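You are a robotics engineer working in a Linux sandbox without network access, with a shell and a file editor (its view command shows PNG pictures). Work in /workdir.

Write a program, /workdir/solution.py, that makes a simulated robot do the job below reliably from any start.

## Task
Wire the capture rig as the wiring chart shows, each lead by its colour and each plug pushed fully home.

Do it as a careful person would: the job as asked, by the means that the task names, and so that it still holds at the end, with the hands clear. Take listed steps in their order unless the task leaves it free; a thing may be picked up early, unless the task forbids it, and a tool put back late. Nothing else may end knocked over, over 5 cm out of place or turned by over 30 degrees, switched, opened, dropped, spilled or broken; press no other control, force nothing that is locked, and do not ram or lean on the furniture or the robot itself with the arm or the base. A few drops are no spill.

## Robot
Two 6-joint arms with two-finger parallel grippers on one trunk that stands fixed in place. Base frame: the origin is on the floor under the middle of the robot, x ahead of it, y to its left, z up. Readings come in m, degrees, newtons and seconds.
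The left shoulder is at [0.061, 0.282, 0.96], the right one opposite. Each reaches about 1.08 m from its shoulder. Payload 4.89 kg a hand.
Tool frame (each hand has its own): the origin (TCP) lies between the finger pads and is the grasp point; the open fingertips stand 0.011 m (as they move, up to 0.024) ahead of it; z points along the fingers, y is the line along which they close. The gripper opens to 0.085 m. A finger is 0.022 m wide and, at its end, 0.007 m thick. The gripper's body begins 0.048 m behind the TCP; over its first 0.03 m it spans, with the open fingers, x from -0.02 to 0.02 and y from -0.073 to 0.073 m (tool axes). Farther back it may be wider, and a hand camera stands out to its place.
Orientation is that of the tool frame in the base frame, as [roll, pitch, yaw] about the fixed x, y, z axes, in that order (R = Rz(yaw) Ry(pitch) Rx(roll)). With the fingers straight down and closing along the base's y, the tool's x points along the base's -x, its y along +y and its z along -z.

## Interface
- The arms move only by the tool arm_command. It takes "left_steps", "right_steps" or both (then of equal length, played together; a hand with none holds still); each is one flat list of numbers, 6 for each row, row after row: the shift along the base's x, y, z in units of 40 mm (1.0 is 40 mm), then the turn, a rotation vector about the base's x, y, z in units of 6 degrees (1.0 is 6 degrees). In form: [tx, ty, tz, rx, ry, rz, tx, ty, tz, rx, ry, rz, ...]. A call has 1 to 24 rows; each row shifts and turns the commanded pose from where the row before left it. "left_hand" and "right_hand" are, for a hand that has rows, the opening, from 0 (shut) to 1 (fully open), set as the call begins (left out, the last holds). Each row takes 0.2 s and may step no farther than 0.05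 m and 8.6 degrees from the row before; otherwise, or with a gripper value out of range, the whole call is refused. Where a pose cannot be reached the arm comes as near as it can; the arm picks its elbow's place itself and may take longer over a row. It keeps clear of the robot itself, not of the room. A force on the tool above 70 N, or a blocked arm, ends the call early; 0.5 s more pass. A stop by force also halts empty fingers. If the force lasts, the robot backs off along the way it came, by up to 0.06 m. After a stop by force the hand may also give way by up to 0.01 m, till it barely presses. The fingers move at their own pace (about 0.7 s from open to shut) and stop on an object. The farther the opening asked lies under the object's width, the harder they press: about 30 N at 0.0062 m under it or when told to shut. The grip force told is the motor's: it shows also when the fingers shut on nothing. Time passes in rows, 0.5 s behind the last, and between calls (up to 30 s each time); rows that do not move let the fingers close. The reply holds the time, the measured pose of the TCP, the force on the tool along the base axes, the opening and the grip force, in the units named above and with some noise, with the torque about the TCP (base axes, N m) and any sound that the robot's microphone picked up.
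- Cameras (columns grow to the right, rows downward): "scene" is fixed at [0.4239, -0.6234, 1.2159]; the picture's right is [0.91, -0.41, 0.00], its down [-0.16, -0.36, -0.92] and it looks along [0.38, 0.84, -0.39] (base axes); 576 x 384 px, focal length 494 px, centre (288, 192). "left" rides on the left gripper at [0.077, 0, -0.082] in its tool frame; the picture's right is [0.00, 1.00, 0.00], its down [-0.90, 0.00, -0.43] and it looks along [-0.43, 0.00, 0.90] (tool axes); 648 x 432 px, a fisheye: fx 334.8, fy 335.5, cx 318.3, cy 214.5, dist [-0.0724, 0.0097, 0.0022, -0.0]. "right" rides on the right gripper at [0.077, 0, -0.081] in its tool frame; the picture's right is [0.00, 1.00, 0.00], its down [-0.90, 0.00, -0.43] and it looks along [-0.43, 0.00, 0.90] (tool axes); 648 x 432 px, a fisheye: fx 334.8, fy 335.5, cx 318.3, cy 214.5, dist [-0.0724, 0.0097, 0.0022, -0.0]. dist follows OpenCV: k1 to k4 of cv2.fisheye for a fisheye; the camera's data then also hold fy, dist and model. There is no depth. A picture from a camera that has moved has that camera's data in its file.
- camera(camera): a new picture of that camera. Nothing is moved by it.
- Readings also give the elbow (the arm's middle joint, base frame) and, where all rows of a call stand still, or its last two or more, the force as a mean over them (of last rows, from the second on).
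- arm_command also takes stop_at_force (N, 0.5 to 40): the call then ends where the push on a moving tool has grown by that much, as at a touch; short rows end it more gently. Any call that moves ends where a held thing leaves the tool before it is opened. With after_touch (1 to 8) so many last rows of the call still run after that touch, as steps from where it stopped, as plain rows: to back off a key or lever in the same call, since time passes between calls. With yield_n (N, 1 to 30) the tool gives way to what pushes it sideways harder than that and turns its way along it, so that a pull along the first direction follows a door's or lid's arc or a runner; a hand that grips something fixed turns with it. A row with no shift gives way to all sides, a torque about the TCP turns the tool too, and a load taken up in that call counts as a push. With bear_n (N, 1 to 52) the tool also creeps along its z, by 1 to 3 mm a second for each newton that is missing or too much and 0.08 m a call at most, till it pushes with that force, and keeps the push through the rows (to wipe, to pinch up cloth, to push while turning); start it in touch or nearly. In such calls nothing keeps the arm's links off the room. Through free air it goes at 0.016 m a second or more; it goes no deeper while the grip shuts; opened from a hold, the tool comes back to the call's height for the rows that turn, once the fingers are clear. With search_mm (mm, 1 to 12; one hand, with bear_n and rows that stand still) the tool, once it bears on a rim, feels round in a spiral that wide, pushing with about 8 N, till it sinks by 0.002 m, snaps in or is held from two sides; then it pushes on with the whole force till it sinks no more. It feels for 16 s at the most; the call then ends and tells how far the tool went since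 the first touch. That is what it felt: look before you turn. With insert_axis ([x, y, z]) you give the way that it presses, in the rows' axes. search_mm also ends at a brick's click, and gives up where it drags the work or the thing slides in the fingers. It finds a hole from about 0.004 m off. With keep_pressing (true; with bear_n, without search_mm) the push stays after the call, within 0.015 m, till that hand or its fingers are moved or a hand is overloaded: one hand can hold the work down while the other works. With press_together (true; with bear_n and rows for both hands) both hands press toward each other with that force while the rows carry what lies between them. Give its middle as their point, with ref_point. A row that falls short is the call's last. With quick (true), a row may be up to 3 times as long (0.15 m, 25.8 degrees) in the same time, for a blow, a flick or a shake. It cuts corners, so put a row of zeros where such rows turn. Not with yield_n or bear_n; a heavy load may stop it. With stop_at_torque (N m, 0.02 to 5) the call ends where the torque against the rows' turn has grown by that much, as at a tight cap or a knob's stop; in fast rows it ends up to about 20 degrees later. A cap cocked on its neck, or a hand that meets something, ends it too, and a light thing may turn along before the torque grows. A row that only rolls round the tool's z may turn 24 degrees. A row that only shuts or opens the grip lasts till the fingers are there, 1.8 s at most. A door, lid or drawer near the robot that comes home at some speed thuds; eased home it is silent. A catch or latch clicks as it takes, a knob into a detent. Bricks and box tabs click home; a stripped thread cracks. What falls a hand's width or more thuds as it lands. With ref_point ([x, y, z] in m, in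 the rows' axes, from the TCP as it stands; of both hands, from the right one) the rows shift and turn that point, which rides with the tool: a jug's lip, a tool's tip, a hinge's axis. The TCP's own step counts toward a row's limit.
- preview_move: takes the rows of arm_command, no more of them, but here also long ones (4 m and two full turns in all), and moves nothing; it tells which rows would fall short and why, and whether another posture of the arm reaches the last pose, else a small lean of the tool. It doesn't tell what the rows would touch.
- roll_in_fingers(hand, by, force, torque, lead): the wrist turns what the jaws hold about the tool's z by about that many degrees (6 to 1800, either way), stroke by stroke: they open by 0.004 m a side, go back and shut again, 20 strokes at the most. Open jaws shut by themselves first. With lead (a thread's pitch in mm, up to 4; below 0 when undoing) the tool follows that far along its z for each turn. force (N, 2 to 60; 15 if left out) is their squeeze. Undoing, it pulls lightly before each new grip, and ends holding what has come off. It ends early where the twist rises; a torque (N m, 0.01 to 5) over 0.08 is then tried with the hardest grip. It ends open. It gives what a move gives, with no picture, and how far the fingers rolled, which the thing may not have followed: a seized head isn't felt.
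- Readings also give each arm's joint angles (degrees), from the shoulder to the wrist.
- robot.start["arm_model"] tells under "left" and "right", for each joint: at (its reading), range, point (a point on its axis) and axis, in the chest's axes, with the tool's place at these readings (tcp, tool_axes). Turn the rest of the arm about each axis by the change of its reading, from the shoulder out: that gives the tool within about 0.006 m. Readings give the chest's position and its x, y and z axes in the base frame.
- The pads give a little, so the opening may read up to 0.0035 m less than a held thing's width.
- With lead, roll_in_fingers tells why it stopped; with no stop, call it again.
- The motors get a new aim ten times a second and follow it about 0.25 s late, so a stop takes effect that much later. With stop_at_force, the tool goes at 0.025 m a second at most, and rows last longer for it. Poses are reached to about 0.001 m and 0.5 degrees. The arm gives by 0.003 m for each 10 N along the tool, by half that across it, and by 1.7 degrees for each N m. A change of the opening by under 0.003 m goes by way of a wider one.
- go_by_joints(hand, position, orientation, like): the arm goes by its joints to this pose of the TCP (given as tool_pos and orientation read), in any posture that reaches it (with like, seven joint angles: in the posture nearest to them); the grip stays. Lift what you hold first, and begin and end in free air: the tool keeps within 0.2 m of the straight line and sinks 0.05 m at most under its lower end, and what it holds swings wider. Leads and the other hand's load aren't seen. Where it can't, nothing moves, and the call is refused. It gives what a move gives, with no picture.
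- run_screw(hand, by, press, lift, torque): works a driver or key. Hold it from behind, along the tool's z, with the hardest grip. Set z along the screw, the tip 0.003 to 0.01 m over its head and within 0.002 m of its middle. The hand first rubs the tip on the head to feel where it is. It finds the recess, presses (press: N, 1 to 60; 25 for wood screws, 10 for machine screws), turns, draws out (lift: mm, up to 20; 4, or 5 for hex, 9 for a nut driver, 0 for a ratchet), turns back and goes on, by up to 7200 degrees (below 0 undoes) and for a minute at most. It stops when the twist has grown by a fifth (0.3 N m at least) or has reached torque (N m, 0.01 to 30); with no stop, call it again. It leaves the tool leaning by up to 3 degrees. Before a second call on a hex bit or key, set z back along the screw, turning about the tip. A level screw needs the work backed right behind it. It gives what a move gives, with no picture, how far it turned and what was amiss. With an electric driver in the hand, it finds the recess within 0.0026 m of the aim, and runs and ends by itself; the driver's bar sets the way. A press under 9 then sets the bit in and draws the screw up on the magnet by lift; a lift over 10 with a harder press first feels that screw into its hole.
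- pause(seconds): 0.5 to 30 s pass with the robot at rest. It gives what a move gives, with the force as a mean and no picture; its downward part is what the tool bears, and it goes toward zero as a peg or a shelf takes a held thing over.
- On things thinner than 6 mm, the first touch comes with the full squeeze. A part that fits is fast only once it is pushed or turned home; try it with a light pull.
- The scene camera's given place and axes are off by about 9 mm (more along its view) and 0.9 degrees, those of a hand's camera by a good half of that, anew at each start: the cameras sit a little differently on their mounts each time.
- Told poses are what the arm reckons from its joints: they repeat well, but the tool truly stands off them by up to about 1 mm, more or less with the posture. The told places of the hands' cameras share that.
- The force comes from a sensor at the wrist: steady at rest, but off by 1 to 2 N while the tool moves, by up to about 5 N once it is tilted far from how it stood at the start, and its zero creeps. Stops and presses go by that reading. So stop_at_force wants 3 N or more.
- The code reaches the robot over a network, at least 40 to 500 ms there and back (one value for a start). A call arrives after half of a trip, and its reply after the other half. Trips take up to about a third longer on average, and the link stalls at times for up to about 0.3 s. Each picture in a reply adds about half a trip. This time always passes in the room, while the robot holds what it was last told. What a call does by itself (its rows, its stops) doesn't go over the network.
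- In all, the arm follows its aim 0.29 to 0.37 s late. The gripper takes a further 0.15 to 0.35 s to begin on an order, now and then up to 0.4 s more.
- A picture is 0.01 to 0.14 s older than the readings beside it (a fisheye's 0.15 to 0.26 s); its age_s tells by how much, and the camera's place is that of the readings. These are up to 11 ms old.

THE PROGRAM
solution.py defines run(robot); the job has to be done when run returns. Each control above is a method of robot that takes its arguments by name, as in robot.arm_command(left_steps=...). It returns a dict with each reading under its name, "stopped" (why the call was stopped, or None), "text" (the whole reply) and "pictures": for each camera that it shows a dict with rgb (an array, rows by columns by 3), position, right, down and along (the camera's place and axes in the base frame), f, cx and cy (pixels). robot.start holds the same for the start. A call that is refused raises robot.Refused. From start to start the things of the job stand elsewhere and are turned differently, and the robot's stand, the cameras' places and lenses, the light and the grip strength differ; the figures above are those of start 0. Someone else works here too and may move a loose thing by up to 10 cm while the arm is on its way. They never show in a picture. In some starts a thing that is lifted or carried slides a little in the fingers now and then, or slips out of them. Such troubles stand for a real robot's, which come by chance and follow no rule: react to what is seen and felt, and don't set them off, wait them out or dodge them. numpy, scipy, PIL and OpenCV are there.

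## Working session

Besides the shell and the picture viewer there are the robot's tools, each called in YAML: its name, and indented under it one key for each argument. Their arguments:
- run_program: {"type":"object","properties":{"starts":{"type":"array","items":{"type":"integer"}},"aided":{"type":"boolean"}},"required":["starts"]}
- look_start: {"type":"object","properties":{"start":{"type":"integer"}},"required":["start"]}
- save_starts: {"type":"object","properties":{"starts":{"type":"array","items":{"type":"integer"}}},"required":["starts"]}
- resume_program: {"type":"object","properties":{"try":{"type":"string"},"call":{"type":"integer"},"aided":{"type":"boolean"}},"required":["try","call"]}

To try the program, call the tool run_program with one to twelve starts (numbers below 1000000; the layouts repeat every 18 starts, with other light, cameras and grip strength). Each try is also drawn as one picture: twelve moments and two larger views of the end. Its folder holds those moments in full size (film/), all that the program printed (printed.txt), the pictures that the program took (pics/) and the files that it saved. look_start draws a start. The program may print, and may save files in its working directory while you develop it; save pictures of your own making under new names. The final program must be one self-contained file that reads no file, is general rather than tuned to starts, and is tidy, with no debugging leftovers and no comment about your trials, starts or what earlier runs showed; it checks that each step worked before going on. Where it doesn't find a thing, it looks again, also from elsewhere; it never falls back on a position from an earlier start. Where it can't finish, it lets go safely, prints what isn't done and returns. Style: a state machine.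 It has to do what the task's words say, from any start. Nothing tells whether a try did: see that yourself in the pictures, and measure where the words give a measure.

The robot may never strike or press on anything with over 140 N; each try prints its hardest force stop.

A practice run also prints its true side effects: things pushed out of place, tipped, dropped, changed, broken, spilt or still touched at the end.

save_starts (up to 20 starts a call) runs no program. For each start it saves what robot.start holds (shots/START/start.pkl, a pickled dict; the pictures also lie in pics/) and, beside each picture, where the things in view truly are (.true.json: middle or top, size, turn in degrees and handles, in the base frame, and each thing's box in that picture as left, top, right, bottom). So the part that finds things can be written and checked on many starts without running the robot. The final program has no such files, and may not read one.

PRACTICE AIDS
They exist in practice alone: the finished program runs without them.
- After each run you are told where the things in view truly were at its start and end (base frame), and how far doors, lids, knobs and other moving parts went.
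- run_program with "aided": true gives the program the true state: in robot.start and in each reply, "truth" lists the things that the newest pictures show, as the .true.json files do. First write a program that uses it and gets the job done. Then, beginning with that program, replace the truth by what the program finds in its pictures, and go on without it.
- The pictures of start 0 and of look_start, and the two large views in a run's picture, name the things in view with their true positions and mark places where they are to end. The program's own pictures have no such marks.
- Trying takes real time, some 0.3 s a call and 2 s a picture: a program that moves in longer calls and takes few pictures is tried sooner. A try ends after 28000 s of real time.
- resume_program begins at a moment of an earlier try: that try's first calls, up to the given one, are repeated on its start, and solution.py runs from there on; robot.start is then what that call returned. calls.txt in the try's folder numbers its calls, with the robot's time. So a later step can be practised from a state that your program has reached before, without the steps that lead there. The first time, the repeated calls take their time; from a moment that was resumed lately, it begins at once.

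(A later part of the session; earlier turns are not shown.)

View /workdir/v/m.png

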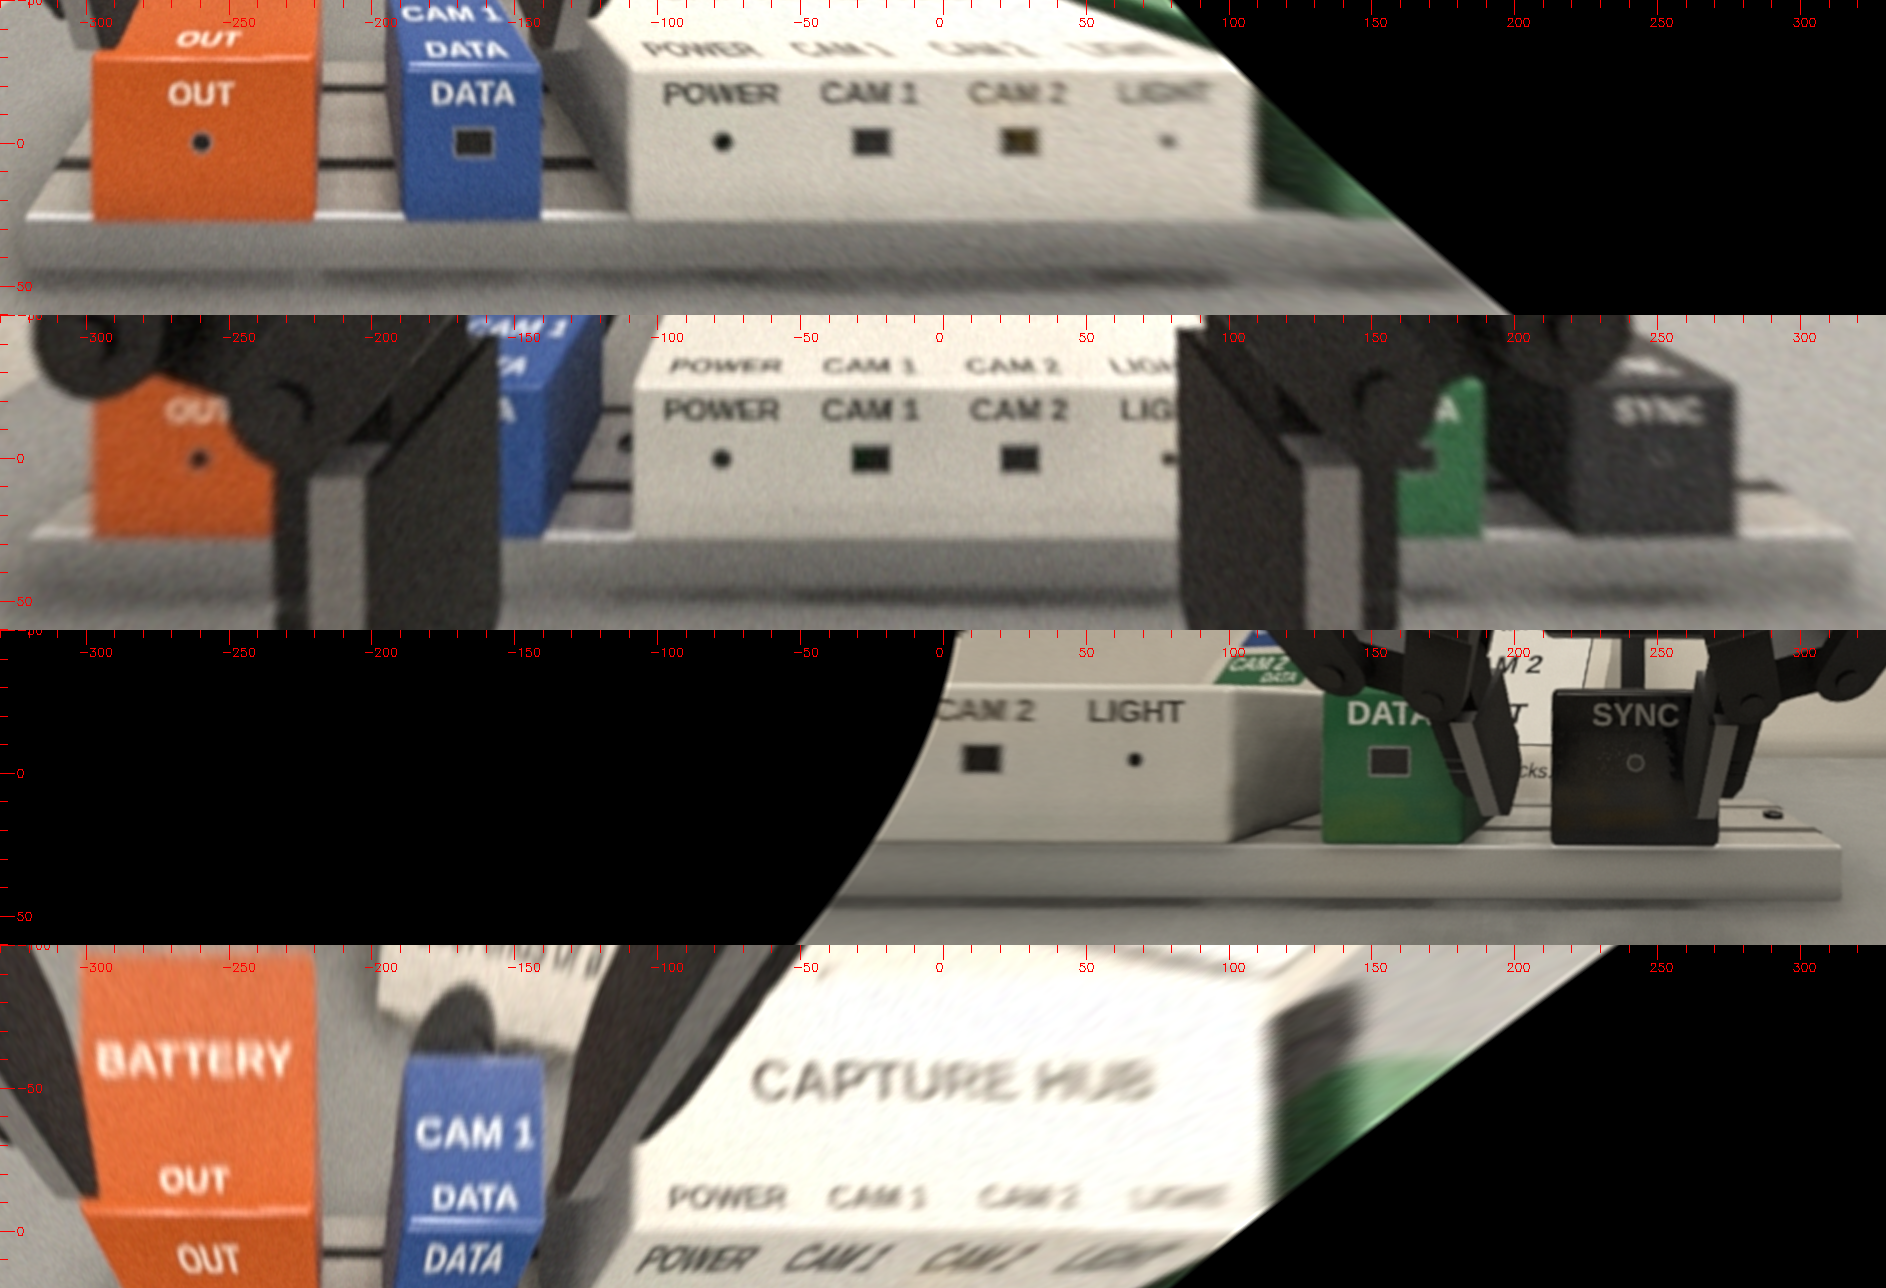

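```bash
cd /workdir/dev; cat > p1_base.py <<'EOF'
"""Wire the capture rig: four leads, eight plugs, as the wiring chart shows.

Each hand first calibrates its camera on the sockets of the rig. Then, plug by plug, the program
finds the plug, picks it up, measures how it lies in the fingers, pushes it into its socket till
it clicks and tries it with a light pull. At the end it looks at all sockets once more.
"""
from dataclasses import dataclass, field

import cv2
import numpy as np
from scipy import ndimage
from scipy.optimize import least_squares
from scipy.spatial import cKDTree
from scipy.spatial.transform import Rotation

MM = 0.001
UP = np.array([0.0, 0.0, 1.0])
HANDS = ("left", "right")


def turn(axis, degrees):
    return Rotation.from_euler(axis, degrees, degrees=True).as_matrix()


def heading(yaw):
    return np.array([np.cos(np.radians(yaw)), np.sin(np.radians(yaw)), 0.0])


def yaw_of(vector):
    return float(np.degrees(np.arctan2(vector[1], vector[0])))


def wrap(degrees):
    return (degrees + 180.0) % 360.0 - 180.0


def unit(vector):
    return vector / np.maximum(np.linalg.norm(vector, axis=-1, keepdims=True), 1e-12)


def tool_axes(yaw, tilt):
    """Fingers down and leaning by tilt toward yaw, with the camera trailing behind."""
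    return turn("z", yaw) @ turn("y", -tilt) @ np.diag([-1.0, 1.0, -1.0])


def sample(image, uv, border=0.0):
    """Bilinear values of an image at pixel places of any shape."""
    flat = np.asarray(uv, np.float32).reshape(-1, 2)
    padded = np.vstack([flat, np.zeros((-len(flat) % 256, 2), np.float32)]).reshape(-1, 256, 2)
    out = cv2.remap(image, padded, None, cv2.INTER_LINEAR, borderValue=(border,) * 4)
    return out.reshape((-1,) + image.shape[2:])[:len(flat)].reshape(uv.shape[:-1] + image.shape[2:])


# ---------------------------------------------------------------------------------------------
# Pictures
# ---------------------------------------------------------------------------------------------

class View:
    """A picture with its camera. mount corrects the told place and axes (camera axes)."""

    def __init__(self, data, mount=None):
        self.rgb = np.asarray(data["rgb"])
        self.told_place = np.array(data["position"], float)
        left, _, right = np.linalg.svd(np.array([data["right"], data["down"], data["along"]], float).T)
        self.told_axes = left @ right
        self.focal = np.array([data["f"], data.get("fy", data["f"])], float)
        self.centre = np.array([data["cx"], data["cy"]], float)
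        self.dist = np.array(data["dist"], float) if data.get("model") == "fisheye" else None
        self.size = np.array(self.rgb.shape[1::-1])
        self.cache = {}
        self.set_mount(np.zeros(6) if mount is None else mount)

    def set_mount(self, mount):
        self.place = self.told_place + self.told_axes @ mount[:3]
        self.axes = self.told_axes @ Rotation.from_rotvec(mount[3:]).as_matrix()

    def stretch(self, angle):
        square, k = angle * angle, self.dist
        return 1 + square * (k[0] + square * (k[1] + square * (k[2] + square * k[3])))

    def project(self, points):
        local = (np.asarray(points, float) - self.place) @ self.axes
        if self.dist is None:
            return local[..., :2] / np.maximum(local[..., 2:], 1e-6) * self.focal + self.centre
        radius = np.hypot(local[..., 0], local[..., 1]) + 1e-12
        angle = np.minimum(np.arctan2(radius, local[..., 2]), 1.6)
        return local[..., :2] * (angle * self.stretch(angle) / radius)[..., None] * self.focal + self.centre

    def rays(self, uv):
        flat = (np.asarray(uv, float) - self.centre) / self.focal
        if self.dist is None:
            return unit(np.concatenate([flat, np.ones_like(flat[..., :1])], -1)) @ self.axes.T
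        radius = np.linalg.norm(flat, axis=-1, keepdims=True) + 1e-12
        angle = radius
        for _ in range(8):
            angle = radius / self.stretch(angle)
        return np.concatenate([flat / radius * np.sin(angle), np.cos(angle)], -1) @ self.axes.T

    def at_height(self, uv, z):
        rays = self.rays(uv)
        return self.place + rays * ((z - self.place[2]) / np.minimum(rays[..., 2], -1e-3))[..., None]

    def shows(self, uv, margin=4):
        inside = np.all((uv > margin) & (uv < self.size - 1 - margin), -1)
        return inside & (np.linalg.norm((uv - self.centre) / self.focal, axis=-1) < 0.97)

    def balanced(self):
        """The picture with its colour cast taken out, scaled so that the usual grey is 1."""
        if "balanced" not in self.cache:
            image = cv2.GaussianBlur(self.rgb.astype(np.float32), (0, 0), 0.6)
            pixels = image[::4, ::4].reshape(-1, 3)
            high, low = pixels.max(1), pixels.min(1)
            grey = pixels[(high - low < 0.3 * high) & (high > 70) & (high < 245)]
            grey = grey if len(grey) > 50 else pixels
            grey = grey[grey.sum(1) >= np.percentile(grey.sum(1), 35)]
            self.cache["balanced"] = image / np.maximum(np.median(grey, 0), 1).astype(np.float32)
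        return self.cache["balanced"]
EOF
cat > p2_rig.py <<'EOF'


# ---------------------------------------------------------------------------------------------
# The rig
# ---------------------------------------------------------------------------------------------

# Sockets: place along the rail from the hub's middle (to the left), shape, colour of the case.
SOCKETS = {
    "BATTERY OUT": (0.260, "barrel", "orange"), "CAM 1 DATA": (0.165, "data", "blue"),
    "hub POWER": (0.078, "barrel", "white"), "hub CAM 1": (0.026, "data", "white"),
    "hub CAM 2": (-0.026, "data", "white"), "hub LIGHT": (-0.078, "jack", "white"),
    "CAM 2 DATA": (-0.165, "data", "green"), "STROBE SYNC": (-0.250, "jack", "black"),
}
HUB_SOCKETS = [name for name in SOCKETS if name.startswith("hub")]
SOCKET_SIZE = {"barrel": (0.0066, 0.0066), "jack": (0.0048, 0.0048), "data": (0.0130, 0.0096)}
SOCKET_HEIGHT = 0.050
NOMINAL_TABLE = 0.740
# Cases: colour, middle along the rail, half width, depth, top over the sockets' line.
CASES = (("orange", 0.260, 0.040, 0.090, 0.030), ("blue", 0.165, 0.024, 0.055, 0.027),
         ("white", 0.0, 0.110, 0.080, 0.025), ("green", -0.165, 0.024, 0.055, 0.027),
         ("black", -0.250, 0.029, 0.058, 0.026))
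RAIL_TOP, RAIL_HALF_LENGTH = -0.028, 0.320
PATCH_STEP = 0.25 * MM


class Rig:
    """The rig's frame: origin amid the hub's sockets, x into the fronts, y along the rail."""

    def __init__(self, origin, yaw):
        self.origin, self.yaw, self.axes = np.array(origin, float), float(yaw), turn("z", yaw)
        self.table = self.origin[2] - SOCKET_HEIGHT

    def to_base(self, local):
        return self.origin + np.asarray(local, float) @ self.axes.T

    def to_local(self, points):
        return (np.asarray(points, float) - self.origin) @ self.axes

    def socket(self, name):
        return self.to_base([0.0, SOCKETS[name][0], 0.0])


def case_maps(view):
    """For each case colour, how much each pixel looks like it (0 to 1)."""
    r, g, b = np.moveaxis(view.balanced(), -1, 0)
    high = np.maximum(np.maximum(r, g), b) + 0.05
    tint = (high - 0.05 - np.minimum(np.minimum(r, g), b)) / high
    plain = np.clip(1.5 - tint / 0.2, 0, 1)
    return {"orange": np.clip((r - np.maximum(g, b)) / high / 0.25 - 0.5, 0, 1),
            "blue": np.clip((b - np.maximum(r, g)) / high / 0.15 - 0.5, 0, 1),
            "green": np.clip((g - np.maximum(r, b)) / high / 0.12 - 0.5, 0, 1),
            "white": plain * np.clip(high / 0.3 - 1.5, 0, 1),
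            "black": np.clip(2.5 - high / 0.25, 0, 1)}


def find_rig(view):
    """A rough place of the rig from its row of coloured cases, and how well they match (0 to 1)."""
    maps = {name: cv2.GaussianBlur(image, (0, 0), 1.5) for name, image in case_maps(view).items()}
    probes = []
    for colour, middle, half, depth, top in CASES:
        across = middle + np.linspace(-half + 0.005, half - 0.005, 4)
        inside = [[0.0, y, z] for y in across for z in (-0.022, -0.010, top - 0.018)]
        inside += [[x, y, top] for y in across[[0, 3]] for x in (0.008, depth - 0.008)]
        outside = [[0.0, y, RAIL_TOP - 0.007] for y in across]
        probes.append((colour, np.array(inside), np.array(outside)))

    def match(places, yaw):
        total = 0.0
        for colour, inside, outside in probes:
            def mean(points):
                uv = view.project(places[:, None] + points @ turn("z", yaw).T)
                return sample(maps[colour], uv).mean(1)
            total = total + mean(inside) - (0.0 if colour == "white" else 0.6 * mean(outside))
        return total / len(probes)

    best, centre, yaw = 0.0, np.array([0.86, 0.0, NOMINAL_TABLE + SOCKET_HEIGHT]), 0.0
    for span_x, span_y, step, span_yaw, step_yaw in ((0.16, 0.26, 0.01, 16, 4), (0.012, 0.012, 0.002, 3, 1)):
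        grid = np.mgrid[-span_x:span_x + 1e-9:step, -span_y:span_y + 1e-9:step, 0:1].reshape(3, -1).T + centre
        yaws = yaw + np.arange(-span_yaw, span_yaw + 1e-9, step_yaw)
        scores = np.array([match(grid, one) for one in yaws])
        row, column = np.unravel_index(scores.argmax(), scores.shape)
        best, centre, yaw = float(scores[row, column]), grid[column], yaws[row]
    return Rig(centre, yaw), best


def socket_pattern(name):
    """What a socket looks like in socket_match's patch: high on the socket."""
    _, shape, case = SOCKETS[name]
    width, height = np.array(SOCKET_SIZE[shape]) + (0.0 if case == "white" else 1.2 * MM)
    half_y, half_z = (int(round((side / 2 + (0.0015 if shape == "data" else 0.003)) / PATCH_STEP))
                      for side in (width, height))
    z, y = np.mgrid[-half_z:half_z + 1, -half_y:half_y + 1] * PATCH_STEP
    if shape == "data":
        depth = np.minimum(width / 2 - np.abs(y), height / 2 - np.abs(z))
    else:
        depth = width / 2 - np.hypot(y, z)
    if case == "black":
        return np.exp(-((depth - 0.3 * MM) / (0.6 * MM)) ** 2).astype(np.float32)
    return (0.5 + 0.5 * np.tanh(depth / (0.5 * MM))).astype(np.float32)


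def socket_match(view, rig, name, reach):
    """How well a socket matches at each shift (up, left) within reach of its expected place."""
    pattern, case = socket_pattern(name), SOCKETS[name][2]
    half_z, half_y = np.array(pattern.shape) // 2 + int(round(reach / PATCH_STEP))
    z, y = np.mgrid[-half_z:half_z + 1, -half_y:half_y + 1] * PATCH_STEP
    uv = view.project(rig.to_base(np.stack([0 * y, y + SOCKETS[name][0], z], -1)))
    r, g, b = np.moveaxis(sample(view.balanced(), uv), -1, 0)
    patch = {"white": -(r + g + b), "black": r + g + b, "orange": b - r, "blue": r - b, "green": r - g}[case]
    return cv2.matchTemplate(np.ascontiguousarray(patch), pattern, cv2.TM_CCOEFF_NORMED)


def peak_shift(scores):
    """The best shift (left, up) in a map of socket_match, to a fraction of a step, and its score."""
    row, column = np.unravel_index(scores.argmax(), scores.shape)
    if not (0 < row < scores.shape[0] - 1 and 0 < column < scores.shape[1] - 1):
        return np.zeros(2), 0.0

    def fraction(before, peak, after):
        return 0.5 * (before - after) / min(before - 2 * peak + after, -1e-9)

    place = np.array([column + fraction(*scores[row, column - 1:column + 2]),
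                      row + fraction(*scores[row - 1:row + 2, column])])
    return (place - np.array(scores.shape[::-1]) // 2) * PATCH_STEP, float(scores[row, column])


def spot_sockets(view, rig, reach, names=tuple(SOCKETS)):
    """Pixel places of the sockets that the picture shows clearly."""
    def clear(name):
        uv = view.project(rig.socket(name))
        return view.shows(uv, 14) and np.linalg.norm(rig.socket(name) - view.place) < 0.45

    if reach > 0.003:
        row = [np.maximum(socket_match(view, rig, name, reach), 0) for name in HUB_SOCKETS if clear(name)]
        if len(row) < 2:
            return {}
        shift, _ = peak_shift(sum(ndimage.gaussian_filter(scores ** 2, 4) for scores in row))
        rig, reach = Rig(rig.to_base([0.0, *shift]), rig.yaw), 0.005
    found = {}
    for name in filter(clear, names):
        shift, score = peak_shift(socket_match(view, rig, name, reach))
        if score > (0.6 if SOCKETS[name][2] == "black" else 0.75):
            found[name] = view.project(rig.socket(name) + rig.axes @ [0.0, *shift])
    return found


def calibrate(views, spots, rig, mount):
    """The camera's mount and the rig's place that fit the spotted sockets best, and the misfit (px)."""
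    def misfits(x):
        trial, errors = Rig(x[6:9], x[9]), []
        for view, found in zip(views, spots):
            view.set_mount(x[:6])
            if found:
                places = view.project(np.array([trial.socket(name) for name in found]))
                errors.append((places - np.array(list(found.values()))).ravel() / 0.4)
        height = (x[8] - NOMINAL_TABLE - SOCKET_HEIGHT) / 0.003
        return np.concatenate(errors + [x[:3] / 0.006, x[3:6] / 0.012, [height, (x[9] - rig.yaw) / 3]])

    fit = least_squares(misfits, np.r_[mount, rig.origin, rig.yaw], loss="soft_l1", x_scale=[MM] * 9 + [0.1])
    errors = misfits(fit.x)[:-8] * 0.4
    return fit.x[:6], Rig(fit.x[6:9], fit.x[9]), float(np.sqrt(np.mean(np.minimum(errors ** 2, 9))))
EOF
cat > lib.py <<'EOF'
import glob,json,os
_d=os.path.dirname(os.path.abspath(__file__))
for _f in sorted(glob.glob(_d+'/p[0-9]_*.py')): exec(compile(open(_f).read(),_f,'exec'))
np.set_printoptions(precision=4,suppress=True,linewidth=200)
def load(path,mount=None):
    d=json.load(open(path[:-4]+'.json')); d['rgb']=cv2.imread(path)[...,::-1].copy(); return View(d,mount)
EOF
cat > t3.py <<'EOF'
from lib import *
import time
R={n:[] for n in SOCKETS}
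for s in (1,2,3,10,12,13,15,16):
  for h in HANDS:
    fs=sorted(glob.glob(f'../runs/004_start{s}/pics/*_{h}.png'))[1:]
    vs=[load(f) for f in fs]; t=time.time()
    rig,sc=find_rig(vs[0]); t1=time.time()-t; r0=rig; m=np.zeros(6); sp=[]
    for i,v in enumerate(vs):
        v.set_mount(m); sp.append(spot_sockets(v,rig,0.02)); m,rig,e=calibrate(vs[:i+1],sp,rig,m)
    sp=[spot_sockets(v,rig,0.003) for v in vs]; m,rig,e=calibrate(vs,sp,rig,m)
    print(s,h[0],'%.2f'%sc,np.round((r0.origin-rig.origin)*1e3),r0.yaw,'|',rig.origin,'%.2f'%rig.yaw,np.round(m[:3]*1e3,1),np.round(np.degrees(m[3:]),2),'%.2f'%e,[len(x) for x in sp],'%.1f %.1f'%(t1,time.time()-t))
    for v,f in zip(vs,sp):
        for n,uv in f.items():
            d=v.rays(uv); q=v.place+d*((rig.origin-v.place)@rig.axes[:,0])/(d@rig.axes[:,0]); R[n].append(rig.to_local(q)[1:]-[SOCKETS[n][0],0])
for n in R: print(n,len(R[n]),np.mean(R[n],0)*1e3,np.std(R[n],0)*1e3)
EOF
python3 t3.py
```

```text
1 l 0.89 [ 1. -1. -0.] 0.0 | [0.8127 0.0148 0.7902] 0.11 [ 1.8 -0.5 -1. ] [-0.2   0.12  0.08] 0.13 [7, 6, 7, 6, 6] 0.2 0.6
1 r 0.97 [-2.  1. -0.] 0.0 | [0.8136 0.0149 0.7903] -0.05 [-3.8  3.6  9. ] [ 0.45  0.44 -0.08] 0.13 [7, 6, 7, 6, 5] 0.1 0.6
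2 l 0.93 [ 9. -2. -1.] 0.0 | [0.8129 0.0144 0.7908] -0.07 [ 0.9 -0.6 -3.8] [0.56 0.34 0.27] 0.14 [7, 6, 7, 6, 6] 0.1 0.5
2 r 0.96 [2. 0. 0.] 0.0 | [0.8119 0.0157 0.79  ] 0.01 [-0.7 -1.2  9.5] [0.16 0.13 0.08] 0.10 [7, 6, 6, 6, 5] 0.3 0.7
3 l 0.90 [  3. -11.  -1.] 0.0 | [ 0.8128 -0.0349  0.7911] 0.19 [ 5.7 -3.3 -2.6] [-0.28  0.81 -0.28] 0.21 [7, 7, 7, 5, 4] 0.2 0.7
3 r 0.96 [13. -0.  1.] 0.0 | [ 0.8127 -0.0355  0.7895] -0.02 [ 2.7 -8.7 -3.6] [ 0.01 -0.09  0.08] 0.20 [8, 6, 7, 5, 6] 0.4 1.4
10 l 0.94 [-5. -3.  0.] 0.0 | [0.8625 0.0652 0.7899] 0.09 [ 2.5 -1.5  6.3] [-0.52  0.12 -0.31] 0.14 [8, 6, 8, 7, 7] 0.3 0.9
10 r 0.73 [ -4. -16.   0.] 0.0 | [0.8618 0.0658 0.7897] 0.10 [  0.9   2.3 -10.2] [-0.2   0.17  0.14] 0.17 [6, 6, 7, 6, 6] 0.2 0.7
12 l 0.86 [-1.  1. -1.] 0.0 | [ 0.8129 -0.0351  0.7906] 0.01 [0.9 1.5 0.2] [-0.14 -0.09 -0.02] 0.17 [7, 7, 7, 6, 5] 0.2 0.7
12 r 0.95 [ 4. -9.  0.] 0.0 | [ 0.8125 -0.0355  0.7899] 0.01 [ 4.6 -2.8  1. ] [-0.1   0.33  0.11] 0.14 [8, 6, 8, 6, 6] 0.2 0.7
13 l 0.79 [ 5.  0. -0.] 0.0 | [ 0.8625 -0.0844  0.7903] 0.06 [  2.   -0.2 -10.4] [ 0.16  0.03 -0.04] 0.13 [6, 5, 7, 5, 5] 0.2 0.7
13 r 0.88 [ 3. -7. -0.] 0.0 | [ 0.8628 -0.0847  0.7904] -0.02 [ 4.4 -2.1 -4.7] [-0.23  0.16 -0.19] 0.15 [8, 7, 8, 7, 7] 0.2 0.7
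15 l 0.75 [4. 8. 0.] 1.0 | [ 0.8624 -0.0356  0.79  ] 0.01 [  5.   -4.8 -15.8] [-0.42  0.18  0.11] 0.15 [6, 6, 7, 6, 6] 0.2 0.6
15 r 0.76 [-2. -8.  0.] -1.0 | [ 0.8624 -0.0344  0.7898] 0.10 [ -1.4   0.8 -12.2] [-0.32 -0.09 -0.52] 0.09 [7, 6, 7, 6, 7] 0.1 0.5
16 l 0.76 [-17.   5.  -1.] 0.0 | [0.8626 0.0647 0.7905] 0.01 [1.1 9.4 0.8] [-0.13  0.39 -0.26] 0.18 [7, 6, 8, 6, 7] 0.3 0.8
16 r 0.92 [ 3. -5. -0.] 0.0 | [0.8634 0.0647 0.7905] 0.04 [-0.3  1.2  1.9] [0.18 0.56 0.01] 0.17 [6, 6, 7, 6, 6] 0.2 0.6
BATTERY OUT 45 [0.0446 0.0177] [0.2006 0.2208]
CAM 1 DATA 64 [0.0328 0.0094] [0.1783 0.1867]
hub POWER 76 [-0.0022 -0.0259] [0.1417 0.109 ]
hub CAM 1 80 [ 0.0026 -0.0406] [0.1485 0.104 ]
hub CAM 2 78 [0.0178 0.0541] [0.172  0.1003]
hub LIGHT 73 [ 0.0022 -0.0027] [0.1757 0.1038]
CAM 2 DATA 66 [-0.0406  0.009 ] [0.2887 0.2475]
STROBE SYNC 32 [-0.0511 -0.0413] [0.2958 0.2473]
```

```bash
cd /workdir/dev; cat > p5_arm.py <<'EOF'


# ---------------------------------------------------------------------------------------------
# The arms
# ---------------------------------------------------------------------------------------------

FULL_OPENING = 0.085
CAMERA_IN_TOOL = np.array([0.077, 0.0, -0.082])
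GAZE_IN_TOOL = unit(np.array([-0.43, 0.0, 0.90]))


class Arm:
    """One arm with its gripper and camera. rig is the rig's place as this arm reckons it."""

    def __init__(self, robot, name, readings):
        self.robot, self.name, self.readings = robot, name, readings
        self.side = 1.0 if name == "left" else -1.0
        self.mount, self.rig, self.sounds = np.zeros(6), None, []
        self.aim, self.aim_axes = self.place, self.axes

    def reading(self, key):
        return self.readings[f"{self.name}_{key}"]

    @property
    def place(self):
        return np.array(self.reading("tool_pos"), float)

    @property
    def axes(self):
        return Rotation.from_euler("xyz", self.reading("orientation"), degrees=True).as_matrix()

    @property
    def gap(self):
        return float(self.reading("finger_gap"))

    @property
    def force(self):
        return np.array(self.readings.get(f"{self.name}_mean force", self.reading("ft_force")), float)

    def note(self, reply):
        for hand in HANDS:
            self.readings.pop(f"{hand}_mean force", None)
        self.readings.update(reply)
        if reply.get("heard"):
            self.sounds.append(str(reply["heard"]))
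        return reply

    def rows_to(self, place, axes, step, turn_step=8.0, turn_vector=None):
        """Rows from the present aim to a pose, which becomes the aim."""
        shift = np.asarray(place, float) - self.aim
        if turn_vector is None:
            turn_vector = Rotation.from_matrix(axes @ self.aim_axes.T).as_rotvec(degrees=True)
        count = int(np.ceil(max(np.linalg.norm(shift) / step, np.linalg.norm(turn_vector) / turn_step, 0.5)))
        self.aim, self.aim_axes = np.array(place, float), axes
        return [np.r_[shift / 0.04, turn_vector / 6.0] / count] * count

    def play(self, rows, gap=None, **options):
        """Runs rows. Returns why they were stopped, or None."""
        if gap is not None:
            options[f"{self.name}_hand"] = float(np.clip(gap / FULL_OPENING, 0, 1))
        for first in range(0, len(rows), 24):
            options[f"{self.name}_steps"] = [float(value) for row in rows[first:first + 24] for value in row]
            stopped = self.note(self.robot.arm_command(**options))["stopped"]
            if stopped:
                self.aim, self.aim_axes = self.place, self.axes
                return stopped
        return None

    def move(self, place, axes=None, step=0.035, rest=0, gap=None, **options):
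        rows = self.rows_to(place, self.aim_axes if axes is None else axes, step)
        return self.play(rows + [np.zeros(6)] * rest, gap, **options)

    def set_gap(self, gap):
        self.play([np.zeros(6)] * 4, gap)

    def feel(self):
        """The mean force on the tool at rest."""
        self.note(self.robot.pause(seconds=0.5))
        return self.force

    def look(self):
        reply = self.robot.camera(camera=self.name)
        self.readings["truth"] = reply.get("truth")
        return View(reply["pictures"][self.name], self.mount)

    def gaze_pose(self, target, yaw, tilt, distance):
        """The tool's pose that puts target in the middle of the picture."""
        axes = tool_axes(yaw, tilt)
        return np.asarray(target, float) - axes @ (GAZE_IN_TOOL * distance + CAMERA_IN_TOOL), axes
EOF
cat > exp1.py <<'EOF'

import pickle
LEADS={'red':('BATTERY OUT','hub POWER'),'blue':('CAM 1 DATA','hub CAM 1'),'green':('hub CAM 2','CAM 2 DATA'),'yellow':('hub LIGHT','STROBE SYNC')}
FRONT={'red':0.015,'blue':0.0135,'green':0.0135,'yellow':0.013}
TIP={'red':0.025,'blue':0.0265,'green':0.0265,'yellow':0.027}
LOG=open('log.txt','w')
def log(*a): print(*a,file=LOG,flush=True)
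np.set_printoptions(precision=4,suppress=True,linewidth=200)
REC=[]
def look(arm,tag):
    v=arm.look(); REC.append(dict(tag=tag,hand=arm.name,mount=arm.mount.copy(),place=v.told_place,truth=arm.readings['truth'],tool=(arm.place,arm.axes),gap=arm.gap,rig=None if arm.rig is None else (arm.rig.origin,arm.rig.yaw)))
    pickle.dump(REC,open('rec.pkl','wb')); return v
def goto(arm,place,yaw,tilt,step=0.035,rest=2,gap=None,**o):
    y0=arm.yaw; t0=arm.tilt; p0=arm.aim.copy()
    n=int(np.ceil(max(abs(yaw-y0)/7,abs(tilt-t0)/4,np.linalg.norm(place-p0)/step,0.5))); rows=[]
    for k in range(1,n+1):
        f=k/n; rows+=arm.rows_to(p0+(place-p0)*f,tool_axes(y0+(yaw-y0)*f,t0+(tilt-t0)*f),0.05,8.5)
    arm.yaw,arm.tilt=yaw,tilt
    s=arm.play(rows+[np.zeros(6)]*rest,gap,**o)
    if s: log('STOP',s)
    e=np.linalg.norm(arm.place-place)
    if e>0.003: log('SHORT',arm.name,place,yaw,e)
def survey(arm):
    s=arm.side; arm.yaw=arm.tilt=0
    goto(arm,arm.gaze_pose([0.85,0.08*s,0.79],0,30,0.33)[0],0,30)
    vs=[look(arm,'survey')]; rig,sc=find_rig(vs[0]); sp=[spot_sockets(vs[0],rig,0.02)]
    arm.mount,rig,e=calibrate(vs,sp,rig,arm.mount)
    for y,yaw,tilt in ((0.05,-35,25),(0.05,0,5),(0.08,25,25),(0.19,0,30)):
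        goto(arm,arm.gaze_pose(rig.to_base([-0.01,y*s,0]),yaw*s,tilt,0.22)[0],yaw*s,tilt)
        vs.append(look(arm,'survey')); sp.append(spot_sockets(vs[-1],rig,0.02)); arm.mount,rig,e=calibrate(vs,sp,rig,arm.mount)
    sp=[spot_sockets(v,rig,0.003) for v in vs]; arm.mount,arm.rig,e=calibrate(vs,sp,rig,arm.mount)
    log(arm.name,arm.rig.origin,arm.rig.yaw,arm.mount,e); park(arm)
def park(arm): goto(arm,np.array([0.55,0.42*arm.side,1.0]),0,0,rest=0)
def tint(v,col):
    r,g,b=np.moveaxis(v.balanced(),-1,0); h=np.maximum(np.maximum(r,g),b)+0.05
    return {'red':r-np.maximum(g,b)-np.abs(g-b),'blue':b-np.maximum(r,g),'green':g-np.maximum(r,b),'yellow':np.minimum(r,g)-b}[col]/h
def true_plugs(arm,v,col):
    out=[]
    for t in arm.readings['truth']:
        if t['name']==col+' plug':
            c=np.array(t['centre'])
            if arm.rig.to_local(c)[0]>-0.02 and c[2]>0.785: continue
            a=heading(t['yaw']+90); m=tint(v,col); k=np.array([0.018,0.021,0.024])[:,None]
            if sample(m,v.project(c+a*k)).mean()>sample(m,v.project(c-a*k)).mean(): a=-a
            out.append((c,yaw_of(a),t['tilt'],t['foot_top_z']))
    return out
TILT=10
def overview(arm,tag):
    goto(arm,arm.rig.to_base([-0.17,0.06*arm.side,0.26]),0,-10,gap=0.085); return look(arm,tag)
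def pick(arm,col,c,yaw):
    lim=(-185,140) if arm.side>0 else (-140,185)
    if yaw>lim[1]: yaw-=360
    if yaw<lim[0]: yaw+=360
    R=tool_axes(yaw,0); goto(arm,c+UP*0.22-R@CAMERA_IN_TOOL,yaw,0,gap=0.034); look(arm,'above '+col)
    a=heading(yaw); R=tool_axes(yaw,TILT); g=c+a*(FRONT[col]-0.017)-R[:,2]*0.0198
    g[2]=max(g[2],0.7665)
    goto(arm,g+UP*0.06,yaw,TILT); look(arm,'pre '+col)
    goto(arm,g+UP*0.012,yaw,TILT,step=0.012); look(arm,'near '+col)
    goto(arm,g,yaw,TILT,step=0.006); f=arm.force
    arm.set_gap(0); p,R=arm.place,arm.axes; tip=(c+a*TIP[col]-p)@R; tip[1]=0
    log('grip',col,c,yaw,'gap',arm.gap,f,arm.force); look(arm,'grip '+col)
    goto(arm,np.r_[g[:2],0.86],yaw,TILT,step=0.015,rest=0)
    return tip
def insert(arm,col,name,tip,off=(0,0)):
    R=tool_axes(arm.rig.yaw,TILT); S=arm.rig.socket(name)+np.array([0,*off]); at=lambda d: S+arm.rig.axes[:,0]*d-R@tip
    goto(arm,at(-0.04)+UP*0.05,arm.rig.yaw,TILT,step=0.02,rest=0)
    goto(arm,at(-0.025),arm.rig.yaw,TILT,step=0.012); look(arm,'held '+col+' '+name)
    goto(arm,at(-0.004),arm.rig.yaw,TILT,step=0.007); f0=arm.force; log('pre',name,(arm.place-at(-0.004))*1e3,f0)
    arm.sounds.clear(); L=TIP[col]-FRONT[col]
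    for d in np.arange(0.0,L+0.008,0.002):
        arm.move(at(d),step=0.002,rest=2); f=arm.force-f0; log('  ',round(d*1e3),np.round((arm.place-at(0))*1e3,1),np.round(f,1),arm.sounds)
        if f[0]<-22: break
    ok=bool(arm.sounds)
    arm.move(arm.aim+np.clip(f*[0.00012,0.00015,0.0003],-0.004,0.004),rest=2); log('  relax',np.round(arm.force-f0,1))
    look(arm,'in '+col+' '+name)
    arm.set_gap(0.028); goto(arm,arm.aim+np.array([-0.01,0,0.08]),arm.rig.yaw,TILT,step=0.015,rest=0)
    return ok
def run(robot):
    rd=dict(robot.start); arms={h:Arm(robot,h,rd) for h in HANDS}
    arms['right'].yaw=arms['right'].tilt=0; park(arms['right'])
    for h in HANDS: survey(arms[h])
    cur=None
    for col,hand,names in (('yellow','right',('STROBE SYNC','hub LIGHT')),('green','right',('hub CAM 2','CAM 2 DATA')),('blue','left',('hub CAM 1','CAM 1 DATA')),('red','left',('BATTERY OUT','hub POWER'))):
        arm=arms[hand]
        if cur and cur is not arm: park(cur)
        cur=arm
        for name in names:
            v=overview(arm,'over '+col); ps=true_plugs(arm,v,col); log(col,ps)
            if not ps: print('none',col); continue
            c,yaw,_,_=max(ps,key=lambda p:p[0][0])
            tip=pick(arm,col,c,yaw); print(name,round(arm.gap*1e3,1),insert(arm,col,name,tip),end='; ')
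    overview(arm,'end'); park(arm)
EOF
cat p1_base.py p2_rig.py p5_arm.py exp1.py > ../solution.py
```

```text
(no output)
```

run_program:
  starts: [0,3,9]
  aided: true

```text
start 0: the program ran to its end; ended at 480 s after 261 calls; force stops 1, the hardest at 70 N; side effects: none; picture: runs/005_start0/film.png
truly, at the start (base frame, m): red lead middle [0.68, 0.319, 0.743]; red plug middle [0.65, 0.183, 0.746], turned 176.0 degrees; red plug middle [0.686, 0.196, 0.747], turned 170.0 degrees; blue lead middle [0.717, -0.042, 0.743]; blue plug middle [0.668, 0.091, 0.747], turned 10.0 degrees; blue plug middle [0.718, 0.085, 0.747], turned 11.0 degrees; green lead middle [0.731, 0.205, 0.744]; green plug middle [0.768, 0.068, 0.747], turned -158.0 degrees; green plug middle [0.806, 0.101, 0.747], turned -157.0 degrees; yellow lead middle [0.728, -0.151, 0.744]; yellow plug middle [0.755, -0.013, 0.747], turned -22.0 degrees; yellow plug middle [0.801, -0.043, 0.746], turned -22.0 degrees
truly, at the end (base frame, m): red lead middle [0.666, 0.166, 0.702]; red plug middle [0.615, 0.165, 0.504], turned 167.0 degrees; red plug middle [0.848, 0.143, 0.79], turned -90.0 degrees; blue lead middle [0.788, 0.226, 0.765]; blue plug middle [0.836, 0.204, 0.747], turned -124.0 degrees; blue plug middle [0.849, 0.092, 0.79], turned -91.0 degrees; green lead middle [0.696, 0.157, 0.746]; green plug middle [0.766, 0.043, 0.747], turned -134.0 degrees; green plug middle [0.803, 0.075, 0.747], turned -139.0 degrees; yellow lead middle [0.722, -0.128, 0.753]; yellow plug middle [0.837, -0.01, 0.746], turned -54.0 degrees; yellow plug middle [0.85, -0.185, 0.79], turned -90.0 degrees; roller post middle [0.733, -0.545, 0.764], turned -90.0 degrees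; roller post middle [0.739, -0.6, 0.764], turned -90.0 degrees; roller post middle [0.733, -0.655, 0.764], turned -90.0 degrees
STROBE SYNC 12.3 True; hub LIGHT 12.7 False; hub CAM 2 14.8 False; CAM 2 DATA 28.3 False; hub CAM 1 15.2 True; CAM 1 DATA 14.8 True; BATTERY OUT 3.6 False; hub POWER 12.3 True;

start 3: the program ran to its end; ended at 407 s after 261 calls; force stops 3, the hardest at 70 N; side effects: none; picture: runs/005_start3/film.png
truly, at the start (base frame, m): red lead middle [0.613, 0.15, 0.743]; red plug middle [0.63, 0.011, 0.746], turned -164.0 degrees; red plug middle [0.672, 0.04, 0.746], turned -164.0 degrees; blue lead middle [0.665, -0.337, 0.743]; blue plug middle [0.634, -0.198, 0.747], turned 3.0 degrees; blue plug middle [0.683, -0.211, 0.747], turned 3.0 degrees; green lead middle [0.752, 0.158, 0.743]; green plug middle [0.732, 0.017, 0.747], turned -179.0 degrees; green plug middle [0.78, 0.034, 0.747], turned -179.0 degrees; yellow lead middle [0.743, -0.306, 0.743]; yellow plug middle [0.715, -0.166, 0.746], turned 2.0 degrees; yellow plug middle [0.764, -0.18, 0.746], turned 2.0 degrees
truly, at the end (base frame, m): red lead middle [0.675, 0.14, 0.766]; red plug middle [0.798, 0.043, 0.79], turned -90.0 degrees; red plug middle [0.798, 0.225, 0.79], turned -90.0 degrees; blue lead middle [0.633, -0.061, 0.739]; blue plug middle [0.527, -0.075, 0.611], turned 59.0 degrees; blue plug middle [0.745, 0.093, 0.748], turned -39.0 degrees; green lead middle [0.752, 0.157, 0.743]; green plug middle [0.732, 0.016, 0.747], turned -177.0 degrees; green plug middle [0.78, 0.034, 0.747], turned -179.0 degrees; yellow lead middle [0.673, -0.185, 0.777]; yellow plug middle [0.8, -0.113, 0.79], turned 118.0 degrees; yellow plug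 middle [0.8, -0.284, 0.79], turned -91.0 degrees; roller post middle [0.683, -0.645, 0.764], turned -90.0 degrees; roller post middle [0.689, -0.7, 0.764], turned -90.0 degrees; roller post middle [0.683, -0.755, 0.764], turned -90.0 degrees
STROBE SYNC 12.0 True; hub LIGHT 12.4 True; hub CAM 2 19.2 False; CAM 2 DATA 22.0 False; hub CAM 1 15.2 False; CAM 1 DATA 20.4 False; BATTERY OUT 12.4 True; hub POWER 12.4 True;

start 9: the program ran to its end; ended at 420 s after 269 calls; force stops 4, the hardest at 70 N; side effects: none; picture: runs/005_start9/film.png
truly, at the start (base frame, m): red lead middle [0.609, 0.119, 0.743]; red plug middle [0.619, -0.021, 0.746], turned -166.0 degrees; red plug middle [0.662, 0.006, 0.746], turned -166.0 degrees; blue lead middle [0.671, -0.167, 0.743]; blue plug middle [0.723, -0.07, 0.747], turned -3.0 degrees; blue plug middle [0.77, -0.089, 0.747], turned -3.0 degrees; green lead middle [0.747, 0.235, 0.743]; green plug middle [0.725, 0.095, 0.747], turned -179.0 degrees; green plug middle [0.773, 0.111, 0.747], turned -179.0 degrees; yellow lead middle [0.764, -0.288, 0.743]; yellow plug middle [0.715, -0.154, 0.746], turned 11.0 degrees; yellow plug middle [0.765, -0.161, 0.746], turned 11.0 degrees
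truly, at the end (base frame, m): red lead middle [0.676, 0.14, 0.765]; red plug middle [0.798, 0.043, 0.79], turned -90.0 degrees; red plug middle [0.798, 0.225, 0.79], turned -90.0 degrees; blue lead middle [0.67, -0.167, 0.743]; blue plug middle [0.723, -0.07, 0.747], turned -3.0 degrees; blue plug middle [0.769, -0.088, 0.747], turned -3.0 degrees; green lead middle [0.747, 0.235, 0.743]; green plug middle [0.725, 0.095, 0.747], turned -179.0 degrees; green plug middle [0.773, 0.111, 0.747], turned -179.0 degrees; yellow lead middle [0.764, -0.288, 0.743]; yellow plug middle [0.715, -0.154, 0.746], turned 11.0 degrees; yellow plug middle [0.765, -0.161, 0.746], turned 11.0 degrees; roller post middle [0.683, -0.645, 0.764], turned -90.0 degrees; roller post middle [0.689, -0.7, 0.764], turned -90.0 degrees; roller post middle [0.683, -0.755, 0.764], turned -90.0 degrees
STROBE SYNC 16.3 False; hub LIGHT 0.0 False; hub CAM 2 0.0 False; CAM 2 DATA 16.3 False; hub CAM 1 0.0 False; CAM 1 DATA 6.0 False; BATTERY OUT 12.5 True; hub POWER 12.5 True;
```

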